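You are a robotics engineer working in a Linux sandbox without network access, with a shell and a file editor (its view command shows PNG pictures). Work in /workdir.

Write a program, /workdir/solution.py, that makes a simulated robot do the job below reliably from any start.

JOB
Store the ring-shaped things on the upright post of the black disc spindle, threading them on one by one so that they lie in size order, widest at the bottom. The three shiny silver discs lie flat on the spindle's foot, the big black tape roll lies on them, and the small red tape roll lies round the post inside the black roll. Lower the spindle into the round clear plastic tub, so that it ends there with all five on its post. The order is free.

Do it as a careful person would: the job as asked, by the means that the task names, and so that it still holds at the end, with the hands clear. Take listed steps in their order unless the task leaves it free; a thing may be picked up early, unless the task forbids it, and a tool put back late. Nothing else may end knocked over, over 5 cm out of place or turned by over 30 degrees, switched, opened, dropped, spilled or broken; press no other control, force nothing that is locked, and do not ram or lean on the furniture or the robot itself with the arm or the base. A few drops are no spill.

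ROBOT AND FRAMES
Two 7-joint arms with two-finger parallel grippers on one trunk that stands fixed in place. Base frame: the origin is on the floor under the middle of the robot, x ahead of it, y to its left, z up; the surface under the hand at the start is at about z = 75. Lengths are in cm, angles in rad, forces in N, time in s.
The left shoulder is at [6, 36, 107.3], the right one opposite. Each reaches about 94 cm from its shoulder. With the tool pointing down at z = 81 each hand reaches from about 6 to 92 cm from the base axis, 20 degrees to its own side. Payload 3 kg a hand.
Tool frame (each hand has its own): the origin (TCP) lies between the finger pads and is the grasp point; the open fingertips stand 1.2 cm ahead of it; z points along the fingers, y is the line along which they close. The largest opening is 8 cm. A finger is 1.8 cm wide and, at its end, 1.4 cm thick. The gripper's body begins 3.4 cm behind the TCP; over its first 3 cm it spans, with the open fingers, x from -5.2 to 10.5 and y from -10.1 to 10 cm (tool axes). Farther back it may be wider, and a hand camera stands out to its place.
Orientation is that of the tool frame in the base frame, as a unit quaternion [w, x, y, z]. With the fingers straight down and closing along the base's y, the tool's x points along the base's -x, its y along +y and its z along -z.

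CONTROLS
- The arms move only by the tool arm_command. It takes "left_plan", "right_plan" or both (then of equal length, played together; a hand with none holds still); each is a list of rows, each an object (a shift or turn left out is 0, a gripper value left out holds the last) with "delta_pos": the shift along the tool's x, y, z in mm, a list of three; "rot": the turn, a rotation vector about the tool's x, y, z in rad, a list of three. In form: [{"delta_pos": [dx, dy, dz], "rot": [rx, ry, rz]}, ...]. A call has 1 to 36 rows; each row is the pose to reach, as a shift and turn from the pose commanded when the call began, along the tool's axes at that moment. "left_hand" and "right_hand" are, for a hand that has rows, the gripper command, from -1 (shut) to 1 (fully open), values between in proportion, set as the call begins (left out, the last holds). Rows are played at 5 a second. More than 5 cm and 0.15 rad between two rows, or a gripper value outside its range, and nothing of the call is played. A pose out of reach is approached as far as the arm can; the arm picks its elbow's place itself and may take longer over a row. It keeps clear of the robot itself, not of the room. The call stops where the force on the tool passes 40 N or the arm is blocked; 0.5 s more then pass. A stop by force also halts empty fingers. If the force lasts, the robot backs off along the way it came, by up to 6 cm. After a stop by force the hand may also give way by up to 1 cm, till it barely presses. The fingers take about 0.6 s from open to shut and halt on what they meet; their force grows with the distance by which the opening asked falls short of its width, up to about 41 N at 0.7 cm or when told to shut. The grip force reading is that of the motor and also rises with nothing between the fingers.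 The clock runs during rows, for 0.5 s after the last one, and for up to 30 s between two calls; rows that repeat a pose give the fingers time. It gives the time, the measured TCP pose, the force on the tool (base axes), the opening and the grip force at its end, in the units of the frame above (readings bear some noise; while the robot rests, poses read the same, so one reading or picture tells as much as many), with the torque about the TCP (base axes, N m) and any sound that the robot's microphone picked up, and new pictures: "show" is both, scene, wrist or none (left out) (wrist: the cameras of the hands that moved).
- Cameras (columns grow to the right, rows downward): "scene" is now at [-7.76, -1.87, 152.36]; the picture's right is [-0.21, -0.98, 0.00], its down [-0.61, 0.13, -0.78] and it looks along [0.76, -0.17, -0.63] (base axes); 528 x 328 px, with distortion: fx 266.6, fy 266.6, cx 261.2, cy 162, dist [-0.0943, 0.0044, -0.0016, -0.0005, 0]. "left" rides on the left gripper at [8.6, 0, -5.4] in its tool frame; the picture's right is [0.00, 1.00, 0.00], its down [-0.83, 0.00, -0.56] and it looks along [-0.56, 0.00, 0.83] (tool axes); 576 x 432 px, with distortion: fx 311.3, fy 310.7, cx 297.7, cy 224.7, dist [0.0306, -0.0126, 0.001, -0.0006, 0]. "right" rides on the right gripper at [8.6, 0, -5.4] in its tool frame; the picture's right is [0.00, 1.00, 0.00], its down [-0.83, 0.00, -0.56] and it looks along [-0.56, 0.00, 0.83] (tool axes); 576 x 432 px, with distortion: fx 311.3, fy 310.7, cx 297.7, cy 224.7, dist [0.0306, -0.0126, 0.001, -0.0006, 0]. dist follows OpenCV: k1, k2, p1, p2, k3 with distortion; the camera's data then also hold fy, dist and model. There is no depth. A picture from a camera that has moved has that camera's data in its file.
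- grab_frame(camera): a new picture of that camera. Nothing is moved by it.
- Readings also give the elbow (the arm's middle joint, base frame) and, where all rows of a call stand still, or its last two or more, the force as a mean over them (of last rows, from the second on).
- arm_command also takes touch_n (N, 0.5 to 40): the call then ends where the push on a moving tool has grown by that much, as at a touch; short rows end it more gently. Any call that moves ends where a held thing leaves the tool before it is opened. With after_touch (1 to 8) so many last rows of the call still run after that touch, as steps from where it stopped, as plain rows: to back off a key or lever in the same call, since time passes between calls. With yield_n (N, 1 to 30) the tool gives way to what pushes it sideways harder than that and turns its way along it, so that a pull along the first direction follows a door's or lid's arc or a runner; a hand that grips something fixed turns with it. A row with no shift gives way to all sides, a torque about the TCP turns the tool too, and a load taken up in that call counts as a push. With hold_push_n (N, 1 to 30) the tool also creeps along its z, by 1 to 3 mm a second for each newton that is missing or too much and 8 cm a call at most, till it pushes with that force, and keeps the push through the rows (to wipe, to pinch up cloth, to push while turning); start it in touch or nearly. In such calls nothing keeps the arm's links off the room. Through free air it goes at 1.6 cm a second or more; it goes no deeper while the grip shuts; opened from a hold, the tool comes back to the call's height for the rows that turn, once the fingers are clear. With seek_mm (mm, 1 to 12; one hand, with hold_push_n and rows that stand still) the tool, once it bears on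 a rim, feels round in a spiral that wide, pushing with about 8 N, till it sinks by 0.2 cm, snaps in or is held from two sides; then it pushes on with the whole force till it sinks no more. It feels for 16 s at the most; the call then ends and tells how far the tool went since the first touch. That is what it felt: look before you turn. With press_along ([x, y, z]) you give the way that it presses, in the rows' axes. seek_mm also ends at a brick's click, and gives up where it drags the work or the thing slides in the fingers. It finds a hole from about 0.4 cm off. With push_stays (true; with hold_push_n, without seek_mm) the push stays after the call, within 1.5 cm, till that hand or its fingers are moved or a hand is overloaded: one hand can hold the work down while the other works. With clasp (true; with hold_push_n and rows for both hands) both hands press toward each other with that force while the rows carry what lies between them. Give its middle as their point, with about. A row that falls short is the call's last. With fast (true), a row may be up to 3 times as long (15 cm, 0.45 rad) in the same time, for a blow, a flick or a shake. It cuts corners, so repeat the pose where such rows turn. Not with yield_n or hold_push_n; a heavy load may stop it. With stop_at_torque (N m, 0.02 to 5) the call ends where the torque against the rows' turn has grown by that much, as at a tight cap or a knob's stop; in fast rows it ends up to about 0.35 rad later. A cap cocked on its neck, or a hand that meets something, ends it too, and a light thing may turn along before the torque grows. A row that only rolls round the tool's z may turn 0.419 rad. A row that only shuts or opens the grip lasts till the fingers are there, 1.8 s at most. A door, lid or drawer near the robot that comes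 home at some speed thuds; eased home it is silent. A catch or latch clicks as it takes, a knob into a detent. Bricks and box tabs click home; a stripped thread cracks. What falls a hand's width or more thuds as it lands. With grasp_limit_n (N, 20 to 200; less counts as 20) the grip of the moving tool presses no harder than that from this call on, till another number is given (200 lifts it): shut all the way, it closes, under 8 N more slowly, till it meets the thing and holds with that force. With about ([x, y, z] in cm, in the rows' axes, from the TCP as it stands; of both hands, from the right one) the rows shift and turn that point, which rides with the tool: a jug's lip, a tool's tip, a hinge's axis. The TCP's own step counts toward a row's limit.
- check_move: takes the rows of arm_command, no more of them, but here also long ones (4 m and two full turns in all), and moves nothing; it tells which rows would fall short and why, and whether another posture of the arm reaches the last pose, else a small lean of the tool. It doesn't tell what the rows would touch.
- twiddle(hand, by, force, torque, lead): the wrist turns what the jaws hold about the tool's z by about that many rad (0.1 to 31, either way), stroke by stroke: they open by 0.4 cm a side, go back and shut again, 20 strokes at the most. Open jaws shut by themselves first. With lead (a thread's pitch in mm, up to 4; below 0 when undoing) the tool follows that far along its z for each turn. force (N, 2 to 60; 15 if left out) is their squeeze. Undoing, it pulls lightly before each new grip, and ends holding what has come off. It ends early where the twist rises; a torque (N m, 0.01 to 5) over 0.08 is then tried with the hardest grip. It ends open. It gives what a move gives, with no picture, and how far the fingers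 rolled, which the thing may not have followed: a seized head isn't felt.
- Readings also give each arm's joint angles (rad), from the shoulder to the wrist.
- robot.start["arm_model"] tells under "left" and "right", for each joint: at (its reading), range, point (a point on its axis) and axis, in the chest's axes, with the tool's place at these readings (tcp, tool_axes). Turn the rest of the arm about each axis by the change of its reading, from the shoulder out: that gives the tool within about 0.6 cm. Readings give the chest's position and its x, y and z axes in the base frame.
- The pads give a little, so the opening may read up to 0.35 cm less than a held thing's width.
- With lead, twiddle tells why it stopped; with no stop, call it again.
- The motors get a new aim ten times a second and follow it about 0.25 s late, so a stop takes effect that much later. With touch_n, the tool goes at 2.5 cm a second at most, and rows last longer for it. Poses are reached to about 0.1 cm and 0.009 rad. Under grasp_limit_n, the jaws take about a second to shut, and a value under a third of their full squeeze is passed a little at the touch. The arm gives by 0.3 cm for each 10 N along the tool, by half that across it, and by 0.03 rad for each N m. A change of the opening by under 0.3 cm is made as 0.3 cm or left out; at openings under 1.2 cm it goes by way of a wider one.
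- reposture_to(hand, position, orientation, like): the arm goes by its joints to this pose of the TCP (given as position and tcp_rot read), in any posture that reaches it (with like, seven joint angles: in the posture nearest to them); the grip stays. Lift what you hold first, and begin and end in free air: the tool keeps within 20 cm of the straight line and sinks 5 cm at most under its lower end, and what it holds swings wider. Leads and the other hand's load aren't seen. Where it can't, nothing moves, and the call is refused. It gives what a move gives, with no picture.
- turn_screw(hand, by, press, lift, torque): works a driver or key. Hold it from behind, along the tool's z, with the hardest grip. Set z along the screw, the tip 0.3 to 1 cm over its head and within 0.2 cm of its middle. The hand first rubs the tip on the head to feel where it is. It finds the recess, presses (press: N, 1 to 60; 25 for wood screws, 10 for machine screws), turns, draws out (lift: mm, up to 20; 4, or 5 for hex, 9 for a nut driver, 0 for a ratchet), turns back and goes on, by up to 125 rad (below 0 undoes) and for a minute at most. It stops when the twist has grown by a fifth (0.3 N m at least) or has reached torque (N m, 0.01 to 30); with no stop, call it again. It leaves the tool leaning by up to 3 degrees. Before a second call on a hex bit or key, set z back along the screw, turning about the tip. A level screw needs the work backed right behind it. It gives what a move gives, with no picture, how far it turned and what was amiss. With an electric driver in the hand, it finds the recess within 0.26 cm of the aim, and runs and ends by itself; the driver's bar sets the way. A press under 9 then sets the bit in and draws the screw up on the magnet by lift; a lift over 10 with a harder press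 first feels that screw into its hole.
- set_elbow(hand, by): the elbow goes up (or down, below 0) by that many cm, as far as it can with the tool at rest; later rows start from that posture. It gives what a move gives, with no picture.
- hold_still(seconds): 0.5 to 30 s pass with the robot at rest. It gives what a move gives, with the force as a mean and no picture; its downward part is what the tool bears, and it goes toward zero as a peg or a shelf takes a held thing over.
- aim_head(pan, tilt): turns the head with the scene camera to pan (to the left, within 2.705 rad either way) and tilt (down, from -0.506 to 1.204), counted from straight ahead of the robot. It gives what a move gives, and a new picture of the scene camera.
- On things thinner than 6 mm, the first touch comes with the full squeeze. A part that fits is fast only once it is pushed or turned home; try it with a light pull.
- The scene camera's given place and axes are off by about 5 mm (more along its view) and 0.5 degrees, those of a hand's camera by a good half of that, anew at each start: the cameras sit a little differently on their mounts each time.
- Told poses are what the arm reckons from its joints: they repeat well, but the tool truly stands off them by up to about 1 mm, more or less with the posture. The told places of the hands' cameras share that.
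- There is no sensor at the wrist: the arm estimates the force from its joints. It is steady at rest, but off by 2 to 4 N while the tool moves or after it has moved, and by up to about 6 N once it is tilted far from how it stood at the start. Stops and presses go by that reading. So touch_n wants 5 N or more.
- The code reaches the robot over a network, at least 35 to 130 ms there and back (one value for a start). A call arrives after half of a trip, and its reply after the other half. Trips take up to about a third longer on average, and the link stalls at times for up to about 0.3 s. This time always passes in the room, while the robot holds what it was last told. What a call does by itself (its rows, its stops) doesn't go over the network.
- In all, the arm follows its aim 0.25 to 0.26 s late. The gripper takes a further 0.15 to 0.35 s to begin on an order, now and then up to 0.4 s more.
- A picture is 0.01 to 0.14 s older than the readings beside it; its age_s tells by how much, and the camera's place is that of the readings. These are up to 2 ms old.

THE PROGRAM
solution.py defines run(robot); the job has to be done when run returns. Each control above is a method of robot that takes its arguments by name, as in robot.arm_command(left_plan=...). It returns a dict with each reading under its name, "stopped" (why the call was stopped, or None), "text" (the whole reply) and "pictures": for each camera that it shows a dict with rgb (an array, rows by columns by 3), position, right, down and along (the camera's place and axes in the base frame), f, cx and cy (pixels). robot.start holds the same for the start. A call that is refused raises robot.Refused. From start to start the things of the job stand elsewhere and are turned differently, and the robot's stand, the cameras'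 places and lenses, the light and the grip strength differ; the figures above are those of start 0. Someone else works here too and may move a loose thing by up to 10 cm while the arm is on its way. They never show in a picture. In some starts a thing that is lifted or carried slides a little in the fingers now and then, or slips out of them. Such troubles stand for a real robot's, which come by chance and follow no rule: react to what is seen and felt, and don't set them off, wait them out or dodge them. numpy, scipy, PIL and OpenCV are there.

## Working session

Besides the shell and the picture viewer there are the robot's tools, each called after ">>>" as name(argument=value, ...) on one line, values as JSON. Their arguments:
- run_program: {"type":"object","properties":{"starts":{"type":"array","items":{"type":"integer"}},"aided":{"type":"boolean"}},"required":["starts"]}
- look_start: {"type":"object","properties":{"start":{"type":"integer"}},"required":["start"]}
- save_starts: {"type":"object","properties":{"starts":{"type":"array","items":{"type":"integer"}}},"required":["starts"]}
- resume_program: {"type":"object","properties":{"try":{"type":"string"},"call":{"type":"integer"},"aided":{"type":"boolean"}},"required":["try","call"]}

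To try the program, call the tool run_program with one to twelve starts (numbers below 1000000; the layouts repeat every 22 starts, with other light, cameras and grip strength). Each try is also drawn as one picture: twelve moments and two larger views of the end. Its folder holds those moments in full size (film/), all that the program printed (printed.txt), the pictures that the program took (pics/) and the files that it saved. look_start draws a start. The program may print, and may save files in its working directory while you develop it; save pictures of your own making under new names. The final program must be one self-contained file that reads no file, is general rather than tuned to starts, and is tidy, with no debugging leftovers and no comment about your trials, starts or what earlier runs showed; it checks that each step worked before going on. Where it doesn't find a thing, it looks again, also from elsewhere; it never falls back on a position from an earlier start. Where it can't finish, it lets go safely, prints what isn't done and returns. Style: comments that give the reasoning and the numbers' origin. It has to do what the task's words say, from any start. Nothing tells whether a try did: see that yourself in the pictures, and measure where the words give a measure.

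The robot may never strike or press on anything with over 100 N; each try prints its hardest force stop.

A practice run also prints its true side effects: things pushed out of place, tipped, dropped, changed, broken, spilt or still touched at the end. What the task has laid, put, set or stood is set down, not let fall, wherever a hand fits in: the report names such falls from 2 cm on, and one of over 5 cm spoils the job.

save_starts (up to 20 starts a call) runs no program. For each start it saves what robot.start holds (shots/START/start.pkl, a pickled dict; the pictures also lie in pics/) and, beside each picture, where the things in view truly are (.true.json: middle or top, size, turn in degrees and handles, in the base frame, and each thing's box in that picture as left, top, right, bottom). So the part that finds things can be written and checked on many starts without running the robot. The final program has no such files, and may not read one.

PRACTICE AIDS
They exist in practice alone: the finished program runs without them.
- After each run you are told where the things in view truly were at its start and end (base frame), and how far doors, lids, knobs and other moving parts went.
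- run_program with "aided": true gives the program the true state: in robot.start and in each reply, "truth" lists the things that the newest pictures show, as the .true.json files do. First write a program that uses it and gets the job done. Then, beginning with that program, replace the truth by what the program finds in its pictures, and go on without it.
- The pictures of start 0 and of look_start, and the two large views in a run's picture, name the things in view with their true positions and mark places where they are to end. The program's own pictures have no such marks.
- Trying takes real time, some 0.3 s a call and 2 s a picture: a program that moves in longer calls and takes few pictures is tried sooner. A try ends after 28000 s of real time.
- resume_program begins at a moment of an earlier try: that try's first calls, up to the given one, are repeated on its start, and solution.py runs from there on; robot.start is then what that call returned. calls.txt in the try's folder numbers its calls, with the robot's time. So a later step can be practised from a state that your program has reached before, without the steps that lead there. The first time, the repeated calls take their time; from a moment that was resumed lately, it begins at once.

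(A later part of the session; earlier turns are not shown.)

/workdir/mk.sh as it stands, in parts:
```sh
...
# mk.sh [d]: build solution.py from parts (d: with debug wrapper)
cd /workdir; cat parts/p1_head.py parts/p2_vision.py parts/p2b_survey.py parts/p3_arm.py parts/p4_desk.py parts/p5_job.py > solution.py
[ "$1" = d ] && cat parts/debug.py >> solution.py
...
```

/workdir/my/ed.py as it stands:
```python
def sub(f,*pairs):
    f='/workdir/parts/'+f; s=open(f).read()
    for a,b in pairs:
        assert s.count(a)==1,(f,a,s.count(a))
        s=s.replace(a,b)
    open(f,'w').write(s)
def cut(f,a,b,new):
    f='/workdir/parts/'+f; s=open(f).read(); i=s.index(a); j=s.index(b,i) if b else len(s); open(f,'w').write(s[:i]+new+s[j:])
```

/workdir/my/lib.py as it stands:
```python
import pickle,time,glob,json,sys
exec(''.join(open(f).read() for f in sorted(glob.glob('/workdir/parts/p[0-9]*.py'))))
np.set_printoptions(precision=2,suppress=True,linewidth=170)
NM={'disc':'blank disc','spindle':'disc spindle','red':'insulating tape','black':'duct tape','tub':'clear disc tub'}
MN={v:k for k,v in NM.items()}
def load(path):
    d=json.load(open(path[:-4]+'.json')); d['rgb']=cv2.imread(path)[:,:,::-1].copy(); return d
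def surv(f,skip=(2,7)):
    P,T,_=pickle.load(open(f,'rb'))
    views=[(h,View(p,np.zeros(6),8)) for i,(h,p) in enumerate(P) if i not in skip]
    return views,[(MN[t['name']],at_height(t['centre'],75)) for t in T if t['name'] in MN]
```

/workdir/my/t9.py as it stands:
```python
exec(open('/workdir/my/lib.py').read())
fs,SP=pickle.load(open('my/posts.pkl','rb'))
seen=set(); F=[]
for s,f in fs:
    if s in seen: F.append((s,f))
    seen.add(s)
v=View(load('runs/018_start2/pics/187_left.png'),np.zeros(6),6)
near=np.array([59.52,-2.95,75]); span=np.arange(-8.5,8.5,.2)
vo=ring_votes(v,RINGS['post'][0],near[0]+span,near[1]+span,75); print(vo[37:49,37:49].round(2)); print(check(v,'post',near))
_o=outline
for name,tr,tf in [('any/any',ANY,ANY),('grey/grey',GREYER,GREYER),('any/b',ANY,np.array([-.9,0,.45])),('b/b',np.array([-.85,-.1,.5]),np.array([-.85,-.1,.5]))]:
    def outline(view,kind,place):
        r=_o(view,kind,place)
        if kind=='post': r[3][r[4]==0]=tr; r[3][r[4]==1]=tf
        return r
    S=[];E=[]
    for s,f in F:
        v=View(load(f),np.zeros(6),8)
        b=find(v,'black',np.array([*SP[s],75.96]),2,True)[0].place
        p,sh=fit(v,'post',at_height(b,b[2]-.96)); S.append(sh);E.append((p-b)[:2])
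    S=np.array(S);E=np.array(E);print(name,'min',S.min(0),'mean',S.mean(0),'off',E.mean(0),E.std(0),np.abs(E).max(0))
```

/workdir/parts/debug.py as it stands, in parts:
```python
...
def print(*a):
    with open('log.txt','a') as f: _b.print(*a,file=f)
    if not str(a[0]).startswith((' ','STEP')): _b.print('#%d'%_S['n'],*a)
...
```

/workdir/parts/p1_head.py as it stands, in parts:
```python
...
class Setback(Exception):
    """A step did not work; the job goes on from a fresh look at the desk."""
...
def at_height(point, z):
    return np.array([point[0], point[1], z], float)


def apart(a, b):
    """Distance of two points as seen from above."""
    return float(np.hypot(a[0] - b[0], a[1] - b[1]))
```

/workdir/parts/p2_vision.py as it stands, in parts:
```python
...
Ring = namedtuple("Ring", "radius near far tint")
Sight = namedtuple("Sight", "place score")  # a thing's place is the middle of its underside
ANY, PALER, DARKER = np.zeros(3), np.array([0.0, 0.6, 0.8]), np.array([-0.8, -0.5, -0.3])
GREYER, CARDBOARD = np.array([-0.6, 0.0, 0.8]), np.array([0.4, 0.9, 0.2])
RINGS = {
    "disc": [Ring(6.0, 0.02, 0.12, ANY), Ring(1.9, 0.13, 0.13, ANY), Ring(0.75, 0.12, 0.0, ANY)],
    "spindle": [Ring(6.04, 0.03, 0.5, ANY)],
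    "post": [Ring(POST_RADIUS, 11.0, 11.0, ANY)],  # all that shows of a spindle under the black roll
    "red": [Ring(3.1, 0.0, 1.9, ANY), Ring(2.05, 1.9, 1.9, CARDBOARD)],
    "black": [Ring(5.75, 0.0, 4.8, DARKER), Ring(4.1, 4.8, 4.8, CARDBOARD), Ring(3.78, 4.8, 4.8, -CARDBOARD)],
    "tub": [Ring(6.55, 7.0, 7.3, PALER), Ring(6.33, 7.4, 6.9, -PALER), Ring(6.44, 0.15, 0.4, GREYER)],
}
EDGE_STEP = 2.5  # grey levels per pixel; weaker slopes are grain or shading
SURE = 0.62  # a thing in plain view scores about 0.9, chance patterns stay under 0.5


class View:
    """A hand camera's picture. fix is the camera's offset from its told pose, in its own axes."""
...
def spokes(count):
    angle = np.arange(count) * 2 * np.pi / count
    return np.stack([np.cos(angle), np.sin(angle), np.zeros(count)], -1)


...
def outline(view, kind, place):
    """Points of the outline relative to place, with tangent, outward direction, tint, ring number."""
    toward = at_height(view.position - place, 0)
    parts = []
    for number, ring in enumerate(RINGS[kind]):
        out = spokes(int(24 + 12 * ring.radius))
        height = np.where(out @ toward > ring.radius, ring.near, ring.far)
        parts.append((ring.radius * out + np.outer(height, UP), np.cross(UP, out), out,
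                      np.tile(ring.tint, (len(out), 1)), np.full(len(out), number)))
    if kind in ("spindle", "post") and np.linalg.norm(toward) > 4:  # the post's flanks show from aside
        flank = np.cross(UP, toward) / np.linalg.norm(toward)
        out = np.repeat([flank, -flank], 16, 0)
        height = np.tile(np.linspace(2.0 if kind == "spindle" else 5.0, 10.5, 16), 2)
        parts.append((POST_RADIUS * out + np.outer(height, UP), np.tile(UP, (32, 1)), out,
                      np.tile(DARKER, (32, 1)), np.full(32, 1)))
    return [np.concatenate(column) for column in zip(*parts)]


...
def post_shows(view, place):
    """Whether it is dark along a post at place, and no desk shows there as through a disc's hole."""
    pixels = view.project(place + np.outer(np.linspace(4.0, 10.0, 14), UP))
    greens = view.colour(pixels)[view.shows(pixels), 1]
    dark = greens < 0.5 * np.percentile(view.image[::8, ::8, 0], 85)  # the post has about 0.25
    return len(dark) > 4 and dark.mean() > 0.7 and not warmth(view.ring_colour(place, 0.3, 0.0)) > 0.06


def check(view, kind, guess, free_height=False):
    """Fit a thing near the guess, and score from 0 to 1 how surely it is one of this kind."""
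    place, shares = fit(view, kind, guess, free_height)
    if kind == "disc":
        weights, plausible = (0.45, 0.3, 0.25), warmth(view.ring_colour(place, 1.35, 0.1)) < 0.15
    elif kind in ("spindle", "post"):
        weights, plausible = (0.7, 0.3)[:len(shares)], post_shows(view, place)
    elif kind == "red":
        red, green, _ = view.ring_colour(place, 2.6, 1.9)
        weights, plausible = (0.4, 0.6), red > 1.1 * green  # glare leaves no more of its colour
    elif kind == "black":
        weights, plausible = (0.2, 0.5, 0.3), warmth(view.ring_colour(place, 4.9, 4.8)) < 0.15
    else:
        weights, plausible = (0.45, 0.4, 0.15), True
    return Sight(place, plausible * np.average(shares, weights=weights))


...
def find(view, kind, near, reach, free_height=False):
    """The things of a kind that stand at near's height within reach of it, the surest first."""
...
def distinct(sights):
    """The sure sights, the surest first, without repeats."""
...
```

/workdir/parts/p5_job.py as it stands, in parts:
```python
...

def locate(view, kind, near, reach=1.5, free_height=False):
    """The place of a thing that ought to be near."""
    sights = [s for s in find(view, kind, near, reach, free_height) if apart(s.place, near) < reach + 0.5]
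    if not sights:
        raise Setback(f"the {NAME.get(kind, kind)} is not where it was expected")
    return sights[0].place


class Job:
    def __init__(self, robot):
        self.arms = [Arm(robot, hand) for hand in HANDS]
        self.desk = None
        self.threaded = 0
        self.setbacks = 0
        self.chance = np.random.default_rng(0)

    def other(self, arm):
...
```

View /workdir/my/a.png

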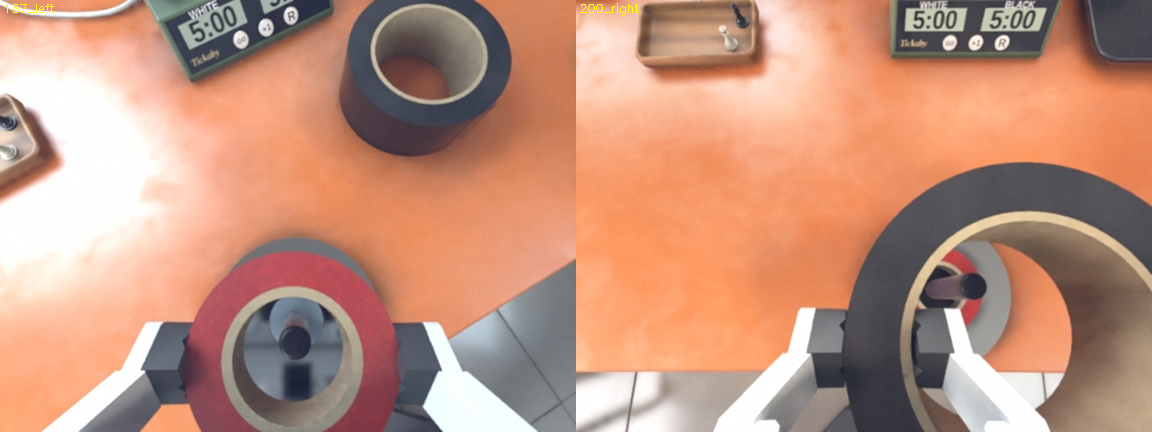

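```bash
cd /workdir && python - <<'EOF'
s=open('my/t9.py').read()
s=s.replace("        b=find(v,'black',np.array([*SP[s],75.96]),2,True)[0].place\n","        b=find(v,'black',np.array([*SP[s],75.96]),2,True)\n        if not b: continue\n        b=b[0].place\n").replace("print(vo[37:49,37:49].round(2)); ","")
open('my/t9.py','w').write(s)
EOF
python my/t9.py; grep -v "^    #" runs/018_start4/log.txt | awk '/#181/{f=1} f' | head -24 | cut -c1-190
```

```text
Sight(place=array([59.49, -2.72, 75.  ]), score=np.float64(1.0))
any/any min [0.61 0.56] mean [0.75 0.72] off [-0.08  0.  ] [0.09 0.05] [0.22 0.12]
grey/grey min [0.58 0.5 ] mean [0.7  0.59] off [-0.09  0.01] [0.09 0.04] [0.26 0.1 ]
any/b min [0.61 0.03] mean [0.74 0.28] off [-0.06  0.  ] [0.09 0.05] [0.21 0.1 ]
b/b min [0.23 0.28] mean [0.41 0.39] off [-0.1  -0.07] [0.11 0.08] [0.33 0.22]
  MISS #181 pic220 post [54.25 -7.03 75.  ] [0.84 0.09] Sight(place=array([54.17, -7.09, 75.  ]), score=np.float64(0.6152217741935483)) true [54.3, -7.1] z75.0 tilt 0 err 0.08
Setback: the post is not where it was expected
STEP #182 survey cpu 25
  edge [47.84 47.85] [('red', [54.3, -7.1, 76.0]), ('black', [54.1, -7.1, 76.0]), ('tub', [61.1, -39.6, 75.0]), ('spindle', [54.2, -7.0, 75.0])]
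STEP #217 lower_into_tub cpu 72
  see #220 pic276 tub [ 61.11 -39.55  75.  ] moved 0.01 score 0.94 true [61.2, -39.5] z75.0 tilt 0 err 0.10
  MISS #224 pic281 post [54.17 -7.02 75.  ] [0.61 0.44] Sight(place=array([54.2 , -6.99, 75.  ]), score=np.float64(0.5602822580645161)) true [54.3, -7.1] z75.0 tilt 0 err 0.16
Setback: the post is not where it was expected
STEP #225 survey cpu 72
  edge [47.86 47.84] [('spindle', [54.5, -6.0, 75.0]), ('red', [54.2, -7.1, 76.0]), ('black', [54.2, -7.1, 76.0]), ('tub', [61.1, -39.6, 75.0])]
STEP #243 move_roll ('black', array([54.17, -7.11, 75.96])) [67.85  8.   75.  ] cpu 87
  see #246 pic312 black [54.24 -7.1  75.99] moved 0.07 score 0.93 true [54.2, -7.1] z75.9 tilt 0 err 0.04
  see #250 pic317 black [66.05  6.83 87.43] moved 0.16 score 0.99 true [66.0, 6.8] z87.3 tilt 1 err 0.06
  see #259 pic327 spindle [54.26 -7.13 75.  ] moved 1.18 score 0.77 true [54.3, -7.0] z75.0 tilt 0 err 0.14
  see #259 pic327 red [54.24 -7.09 75.94] moved 0.03 score 0.91 true [54.3, -7.0] z75.9 tilt 0 err 0.11
STEP #259 move_roll ('black', array([67.85,  8.  , 75.  ])) [54.26 -7.13 75.96] cpu 88
  see #263 pic332 black [67.94  8.29 75.03] moved 0.30 score 0.95 true [68.0, 8.3] z75.0 tilt 0 err 0.06
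  see #267 pic337 black [52.26 -7.06 87.44] moved 0.14 score 0.95 true [52.2, -7.0] z87.3 tilt 1 err 0.08
  see #267 pic337 post [54.27 -7.   75.  ] moved 0.13 score 0.78 true [54.3, -7.0] z75.0 tilt 0 err 0.03
  MISS #276 pic347 post [54.27 -7.   75.  ] [0.84 0.03] Sight(place=array([54.06, -6.99, 75.  ]), score=np.float64(0.5964717741935484)) true [54.3, -7.1] z75.0 tilt 0 err 0.11
Setback: the post is not where it was expected
STEP #277 survey cpu 89
  edge [47.85 47.85] [('red', [54.3, -7.0, 76.0]), ('black', [54.2, -7.0, 76.0]), ('tub', [61.1, -39.5, 75.0]), ('spindle', [54.2, -7.0, 75.0])]
STEP #312 lower_into_tub cpu 135
```

```bash
cd /workdir && cat > my/t9.py <<'EOF'
exec(open('/workdir/my/lib.py').read())
fs,SP=pickle.load(open('my/posts.pkl','rb'))
V=[]
for s,f in fs:
    v=View(load(f),np.zeros(6),8); b=find(v,'black',np.array([*SP[s],75.96]),2,True)
    if b: V.append((s,v,b[0].place))
_o=outline
G=np.array([-.3,-.5,.8]); G2=np.array([-.7,0,.7])
for name,tr,tf in [('any',ANY,ANY),('g2',2*GREYER,2*GREYER),('g3',3*GREYER,3*GREYER),('h3',3*G,3*G),('h5',5*G,5*G),('k3',3*G2,3*G2),('any/g3',ANY,3*GREYER)]:
    def outline(view,kind,place):
        r=_o(view,kind,place)
        if kind=='post': r[3][r[4]==0]=tr; r[3][r[4]==1]=tf
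        return r
    S=[];E=[];C=[]
    for s,v,b in V:
        c=at_height(b,b[2]-.96); t=check(v,'post',c); S.append(t.score);E.append((t.place-b)[:2])
        o=[check(v,'post',c+d) for d in np.vstack([.6*spokes(6),1.1*spokes(10)])]
        C.append(max([x.score for x in o if apart(x.place,t.place)>.3],default=0))
    S=np.array(S);E=np.array(E);C=np.array(C);print(name,'min %.2f mean %.2f'%(S.min(),S.mean()),'chance mean %.2f max %.2f lead min %.2f'%(C.mean(),C.max(),(S-C).min()),'off',E.mean(0),E.std(0),np.abs(E).max(0))
EOF
python my/t9.py
```

```text
any min 0.64 mean 0.74 chance mean 0.66 max 0.76 lead min -0.06 off [-0.08  0.  ] [0.09 0.05] [0.22 0.12]
g2 min 0.62 mean 0.75 chance mean 0.47 max 0.55 lead min 0.12 off [-0.09  0.01] [0.09 0.04] [0.25 0.11]
g3 min 0.57 mean 0.75 chance mean 0.52 max 0.60 lead min 0.04 off [-0.09  0.01] [0.09 0.04] [0.27 0.11]
h3 min 0.57 mean 0.71 chance mean 0.49 max 0.59 lead min 0.09 off [-0.09  0.01] [0.09 0.04] [0.26 0.1 ]
h5 min 0.60 mean 0.72 chance mean 0.55 max 0.69 lead min 0.00 off [-0.09  0.01] [0.1  0.04] [0.26 0.1 ]
k3 min 0.57 mean 0.70 chance mean 0.48 max 0.54 lead min 0.09 off [-0.1   0.01] [0.1  0.04] [0.28 0.08]
any/g3 min 0.62 mean 0.76 chance mean 0.56 max 0.64 lead min 0.04 off [-0.08  0.  ] [0.09 0.04] [0.21 0.09]
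```

```bash
cd /workdir && cp -r parts parts_bak1 && cat my/t7.py && python - <<'EOF'
exec(open('my/ed.py').read())
# ---- vision
cut('p2_vision.py','ANY, PALER, DARKER','EDGE_STEP','''ANY, PALER, DARKER = np.zeros(3), np.array([0.0, 0.6, 0.8]), np.array([-0.8, -0.5, -0.3])
BLUER, CARDBOARD = np.array([-0.6, 0.0, 0.8]), np.array([0.4, 0.9, 0.2])
RINGS = {
    "disc": [Ring(6.0, 0.02, 0.12, ANY), Ring(1.9, 0.13, 0.13, ANY), Ring(0.75, 0.12, 0.0, ANY)],
    "spindle": [Ring(6.04, 0.03, 0.5, ANY)],
    "post": [Ring(POST_RADIUS, 11.0, 11.0, ANY)],
    # The black roll hides the foot, and halves the contrast of the post against its inside.
    "shaded post": [Ring(POST_RADIUS, 11.0, 11.0, 2 * BLUER)],
    "red": [Ring(3.1, 0.0, 1.9, ANY), Ring(2.05, 1.9, 1.9, CARDBOARD)],
    "black": [Ring(5.75, 0.0, 4.8, DARKER), Ring(4.1, 4.8, 4.8, CARDBOARD), Ring(3.78, 4.8, 4.8, -CARDBOARD)],
    "tub": [Ring(6.55, 7.0, 7.3, PALER), Ring(6.33, 7.4, 6.9, -PALER), Ring(6.44, 0.15, 0.4, BLUER)],
}
FLANKS = {"spindle": (2.0, DARKER), "shaded post": (5.0, 2 * BLUER)}  # of the post: lowest point seen, tint
''')
cut('p2_vision.py','    if kind in ("spindle", "post") and np','    return [np.concatenate','''    if kind in FLANKS and np.linalg.norm(toward) > 4:  # they show only from aside
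        lowest, tint = FLANKS[kind]
        flank = np.cross(UP, toward) / np.linalg.norm(toward)
        out, height = np.repeat([flank, -flank], 16, 0), np.tile(np.linspace(lowest, 10.5, 16), 2)
        parts.append((POST_RADIUS * out + np.outer(height, UP), np.tile(UP, (32, 1)), out,
                      np.tile(tint, (32, 1)), np.full(32, 1)))
''')
cut('p2_vision.py','    elif kind in ("spindle", "post"):','    elif kind == "red":','''    elif kind == "shaded post":  # the weights make up for a part of its outline that is lost in the dark
        weights, plausible = (0.8, 0.35), post_shows(view, place)
    elif kind in ("spindle", "post"):
        weights, plausible = (0.7, 0.3) if len(shares) > 1 else (1.0,), post_shows(view, place)
''')
sub('p2_vision.py',('np.average(shares, weights=weights)','np.dot(shares, weights)'))
s=open('parts/p2_vision.py').read()
s+='''

def locate(view, kind, near, reach=1.5, free_height=False):
    """The place of a thing that ought to be near. If its height is free, it may have slid down in the fingers."""
    offsets = [np.zeros(3), *0.6 * spokes(6), *np.outer(np.arange(0.5, 3.5, 0.5) if free_height else [], -UP)]
    sights = [check(view, kind, near + offset, free_height) for offset in offsets]
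    sights += find(view, kind, near, reach, free_height)
    sights = distinct([sight for sight in sights if apart(sight.place, near) < reach + 0.5])
    if not sights:
        raise Setback(f"the {NAME.get(kind, kind)} is not where it was expected")
    return sights[0].place
'''
open('parts/p2_vision.py','w').write(s)
cut('p5_job.py','def locate(','class Job','')
EOF
cat > my/t9.py <<'EOF'
exec(open('/workdir/my/lib.py').read())
fs,SP=pickle.load(open('my/posts.pkl','rb'))
for s,f in fs:
    v=View(load(f),np.zeros(6),8); b=find(v,'black',np.array([*SP[s],75.96]),2,True)
    if not b: continue
    b=b[0].place; t=time.time()
    try:
        p=locate(v,'shaded post',b-[0,0,.96],1.0); r=check(v,'red',b)
        print(s,(p-b)[:2],'%.2f'%check(v,'shaded post',p).score,'red',(r.place-b)[:2],'%.2f'%r.score,'%.2fs'%(time.time()-t))
    except Setback as e: print(s,e)
EOF
python my/t9.py
```

```text
exec(open('my/lib.py').read())
rng=np.random.default_rng(0); bad=0;N=0;ns=[]
for s in range(22):
    al={}
    for c in ('scene','left','right'):
        for x in json.load(open(f'shots/{s}/pics/000_{c}.true.json'))['things']:
            if x['name'] in MN: al[x['name'],tuple(x['centre'])]=x
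    for rep in range(12):
        th=[Thing(MN[k[0]],at_height(k[1],75)) for k in al]
        xe=[t for t in th if t.kind=='spindle'][0].place[0]-19.6
        d=Desk(np.poly1d([xe]),th,np.zeros((0,2))); log=[]; when=rng.integers(0,4) if rep else -1
        try:
            for it in range(30):
                if it==when:
                    t=th[rng.integers(len(th))]
                    for _ in range(100):
                        p=t.place+spokes(36)[rng.integers(36)]*rng.uniform(5,10)
                        if 3<p[0]-xe<(22 if t.kind!='red' else 30) and all(apart(p,o.place)>RADIUS[t.kind]+RADIUS[o.kind] for o in th if o is not t): t.place=p; log.append(('MV',t.kind)); break
                if not d.discs: break
                ready=[x for x in d.discs if d.can_take(x) and d.off_post(x)>12.2]
                if not d.spindle_is_at_edge():
                    st,sl=d.plan_stand()
                    if not sl: d.spindle.place=st; log.append(f'S{st[1]:.0f}'); continue
                    x,g=sl[0]
                elif ready: x=min(ready,key=d.off_post); th.remove(x); log.append('T'); continue
                else: x,g=d.plan_fetch()
                log.append(f'{x.place[1]:.0f}>{g[0]-xe:.0f},{g[1]:.0f}'); x.place=g+np.r_[rng.normal(0,.15,2),0]
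            else: raise Setback('loop')
        except Setback as e:
            bad+=1; print('BAD',s,e,log[:8],[(t.kind,round(t.place[0]-xe),round(t.place[1])) for t in th])
        N+=1; ns.append(len(log))
        if rep==0: print(s,*log)
print(bad,N,max(ns))
0 [-0.24 -0.02] 0.93 red [-0.16 -0.06] 0.85 0.08s
0 [-0.25 -0.04] 0.91 red [-0.15 -0.06] 0.85 0.12s
0 [-0.23 -0.04] 0.92 red [-0.16 -0.06] 0.85 0.08s
3 [-0.04 -0.  ] 0.69 red [ 0.05 -0.03] 0.85 0.10s
3 [-0.04 -0.01] 0.75 red [ 0.04 -0.02] 0.85 0.11s
3 [-0.04 -0.01] 0.83 red [ 0.04 -0.02] 0.83 0.09s
3 [-0.03  0.01] 0.73 red [ 0.05 -0.02] 0.85 0.09s
3 [-0.04 -0.01] 0.80 red [ 0.04 -0.02] 0.85 0.09s
4 [-0.    0.11] 0.90 red [0.12 0.04] 0.86 0.10s
4 [0.02 0.07] 0.85 red [0.12 0.03] 0.89 0.09s
4 [-0.01  0.02] 0.90 red [ 0.08 -0.04] 0.82 0.10s
4 [-0.02  0.06] 0.92 red [ 0.08 -0.04] 0.84 0.08s
4 [0.1  0.01] 0.93 red [ 0.19 -0.06] 0.89 0.09s
5 [-0.11 -0.03] 0.86 red [ 0.06 -0.04] 0.84 0.08s
5 [-0.12 -0.02] 0.83 red [ 0.06 -0.05] 0.83 0.09s
5 [-0.12 -0.02] 0.88 red [ 0.07 -0.05] 0.83 0.09s
5 [-0.11 -0.01] 0.84 red [ 0.06 -0.05] 0.83 0.09s
6 [-0.19  0.03] 0.92 red [-0.05 -0.01] 0.80 0.09s
6 [-0.14  0.08] 0.92 red [-0.06 -0.01] 0.84 0.21s
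6 [-0.14  0.05] 0.94 red [-0.06 -0.01] 0.84 0.10s
6 [-0.16 -0.01] 0.84 red [-0.06 -0.01] 0.84 0.22s
```

```bash
cd /workdir && python - <<'EOF'
exec(open('my/ed.py').read())
sub('p2_vision.py',('np.dot(shares, weights)','np.dot(shares, weights[:len(shares)])'))
EOF
time python my/t7.py | cut -c1-260
```

```text
0 30>3,23 9>3,10 -7>3,-17 S-3 T T T
BAD 0 there is no room for the spindle at the desk's edge ['30>3,23', ('MV', 'black')] [('disc', 3, 23), ('spindle', 20, 10), ('disc', 7, 9), ('disc', 7, -7), ('black', 18, -13), ('red', 22, 37), ('tub', 13, -29)]
1 9>3,17 -7>3,-10 S3 T T 29>3,23 T
2 26>3,23 4>3,10 -10>3,-17 S-3 T T T
3 26>3,23 -15>3,-19 -1>3,-4 S9 T T T
BAD 3 no disc has a free way to the desk's edge ['26>3,23', ('MV', 'tub'), '23>4,26', '-1>3,-2', '-15>3,-15', 'S11', 'T', 'T'] [('disc', 4, 26), ('spindle', 6, 11), ('black', 21, -18), ('red', 15, 39), ('tub', 10, -28)]
BAD 3 no disc has a free way to the desk's edge [('MV', 'tub'), '-1>3,-2', '-15>3,-15', 'S11', 'T', 'T'] [('disc', 11, 26), ('spindle', 6, 11), ('black', 21, -18), ('red', 15, 39), ('tub', 5, -29)]
4 -1>3,6 15>3,20 -17>3,-21 S-7 T T T
5 11>3,14 -3>3,-13 S0 T T 30>3,23 T
6 -7>3,-12 11>3,15 S2 T T 30>3,23 T
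7 12>6,24 24>3,23 -2>3,-4 -17>3,-18 S9 T T T
8 20>3,20 4>3,7 -15>3,-20 S-6 T T T
9 22>3,22 4>3,9 -12>3,-18 S-4 T T T
10 29>3,23 4>3,10 -12>3,-17 S-3 T T T
11 17>8,24 24>3,23 -1>3,-4 -17>3,-17 S9 T T T
12 4>3,10 22>3,23 -12>3,-17 S-3 T T T
13 26>3,23 -1>3,-4 -17>3,-17 S9 T T T
14 32>3,23 4>3,10 -12>3,-17 S-3 T T T
15 9>3,17 -7>3,-10 S3 T T 32>3,23 T
16 24>3,23 4>3,10 -10>3,-17 S-3 T T T
BAD 16 there is no room for the spindle at the desk's edge ['24>3,23', ('MV', 'tub')] [('disc', 3, 23), ('spindle', 20, 5), ('disc', 7, 4), ('disc', 5, -10), ('black', 20, -12), ('red', 23, 27), ('tub', 5, -29)]
17 4>3,10 32>3,23 -12>3,-17 S-3 T T T
18 7>3,16 -7>3,-11 S3 T T 29>3,23 T
BAD 18 there is no room for the spindle at the desk's edge [('MV', 'black')] [('disc', 8, 29), ('spindle', 20, 10), ('disc', 5, 7), ('disc', 7, -7), ('black', 18, -2), ('red', 22, 51), ('tub', 14, -23)]
19 4>3,10 22>3,23 -12>3,-17 S-3 T T T
20 24>3,23 -1>3,-4 -17>3,-17 S9 T T T
21 27>3,23 2>3,10 -12>3,-17 S-3 T T T
BAD 21 there is no room for the spindle at the desk's edge ['27>3,23', '2>3,10', ('MV', 'black')] [('disc', 3, 23), ('spindle', 20, 5), ('disc', 3, 10), ('disc', 7, -12), ('black', 18, -7), ('red', 25, 31), ('tub', 7, -32)]
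6 264 10
real	3m54.603s
user	3m43.734s
sys	0m0.147s
```

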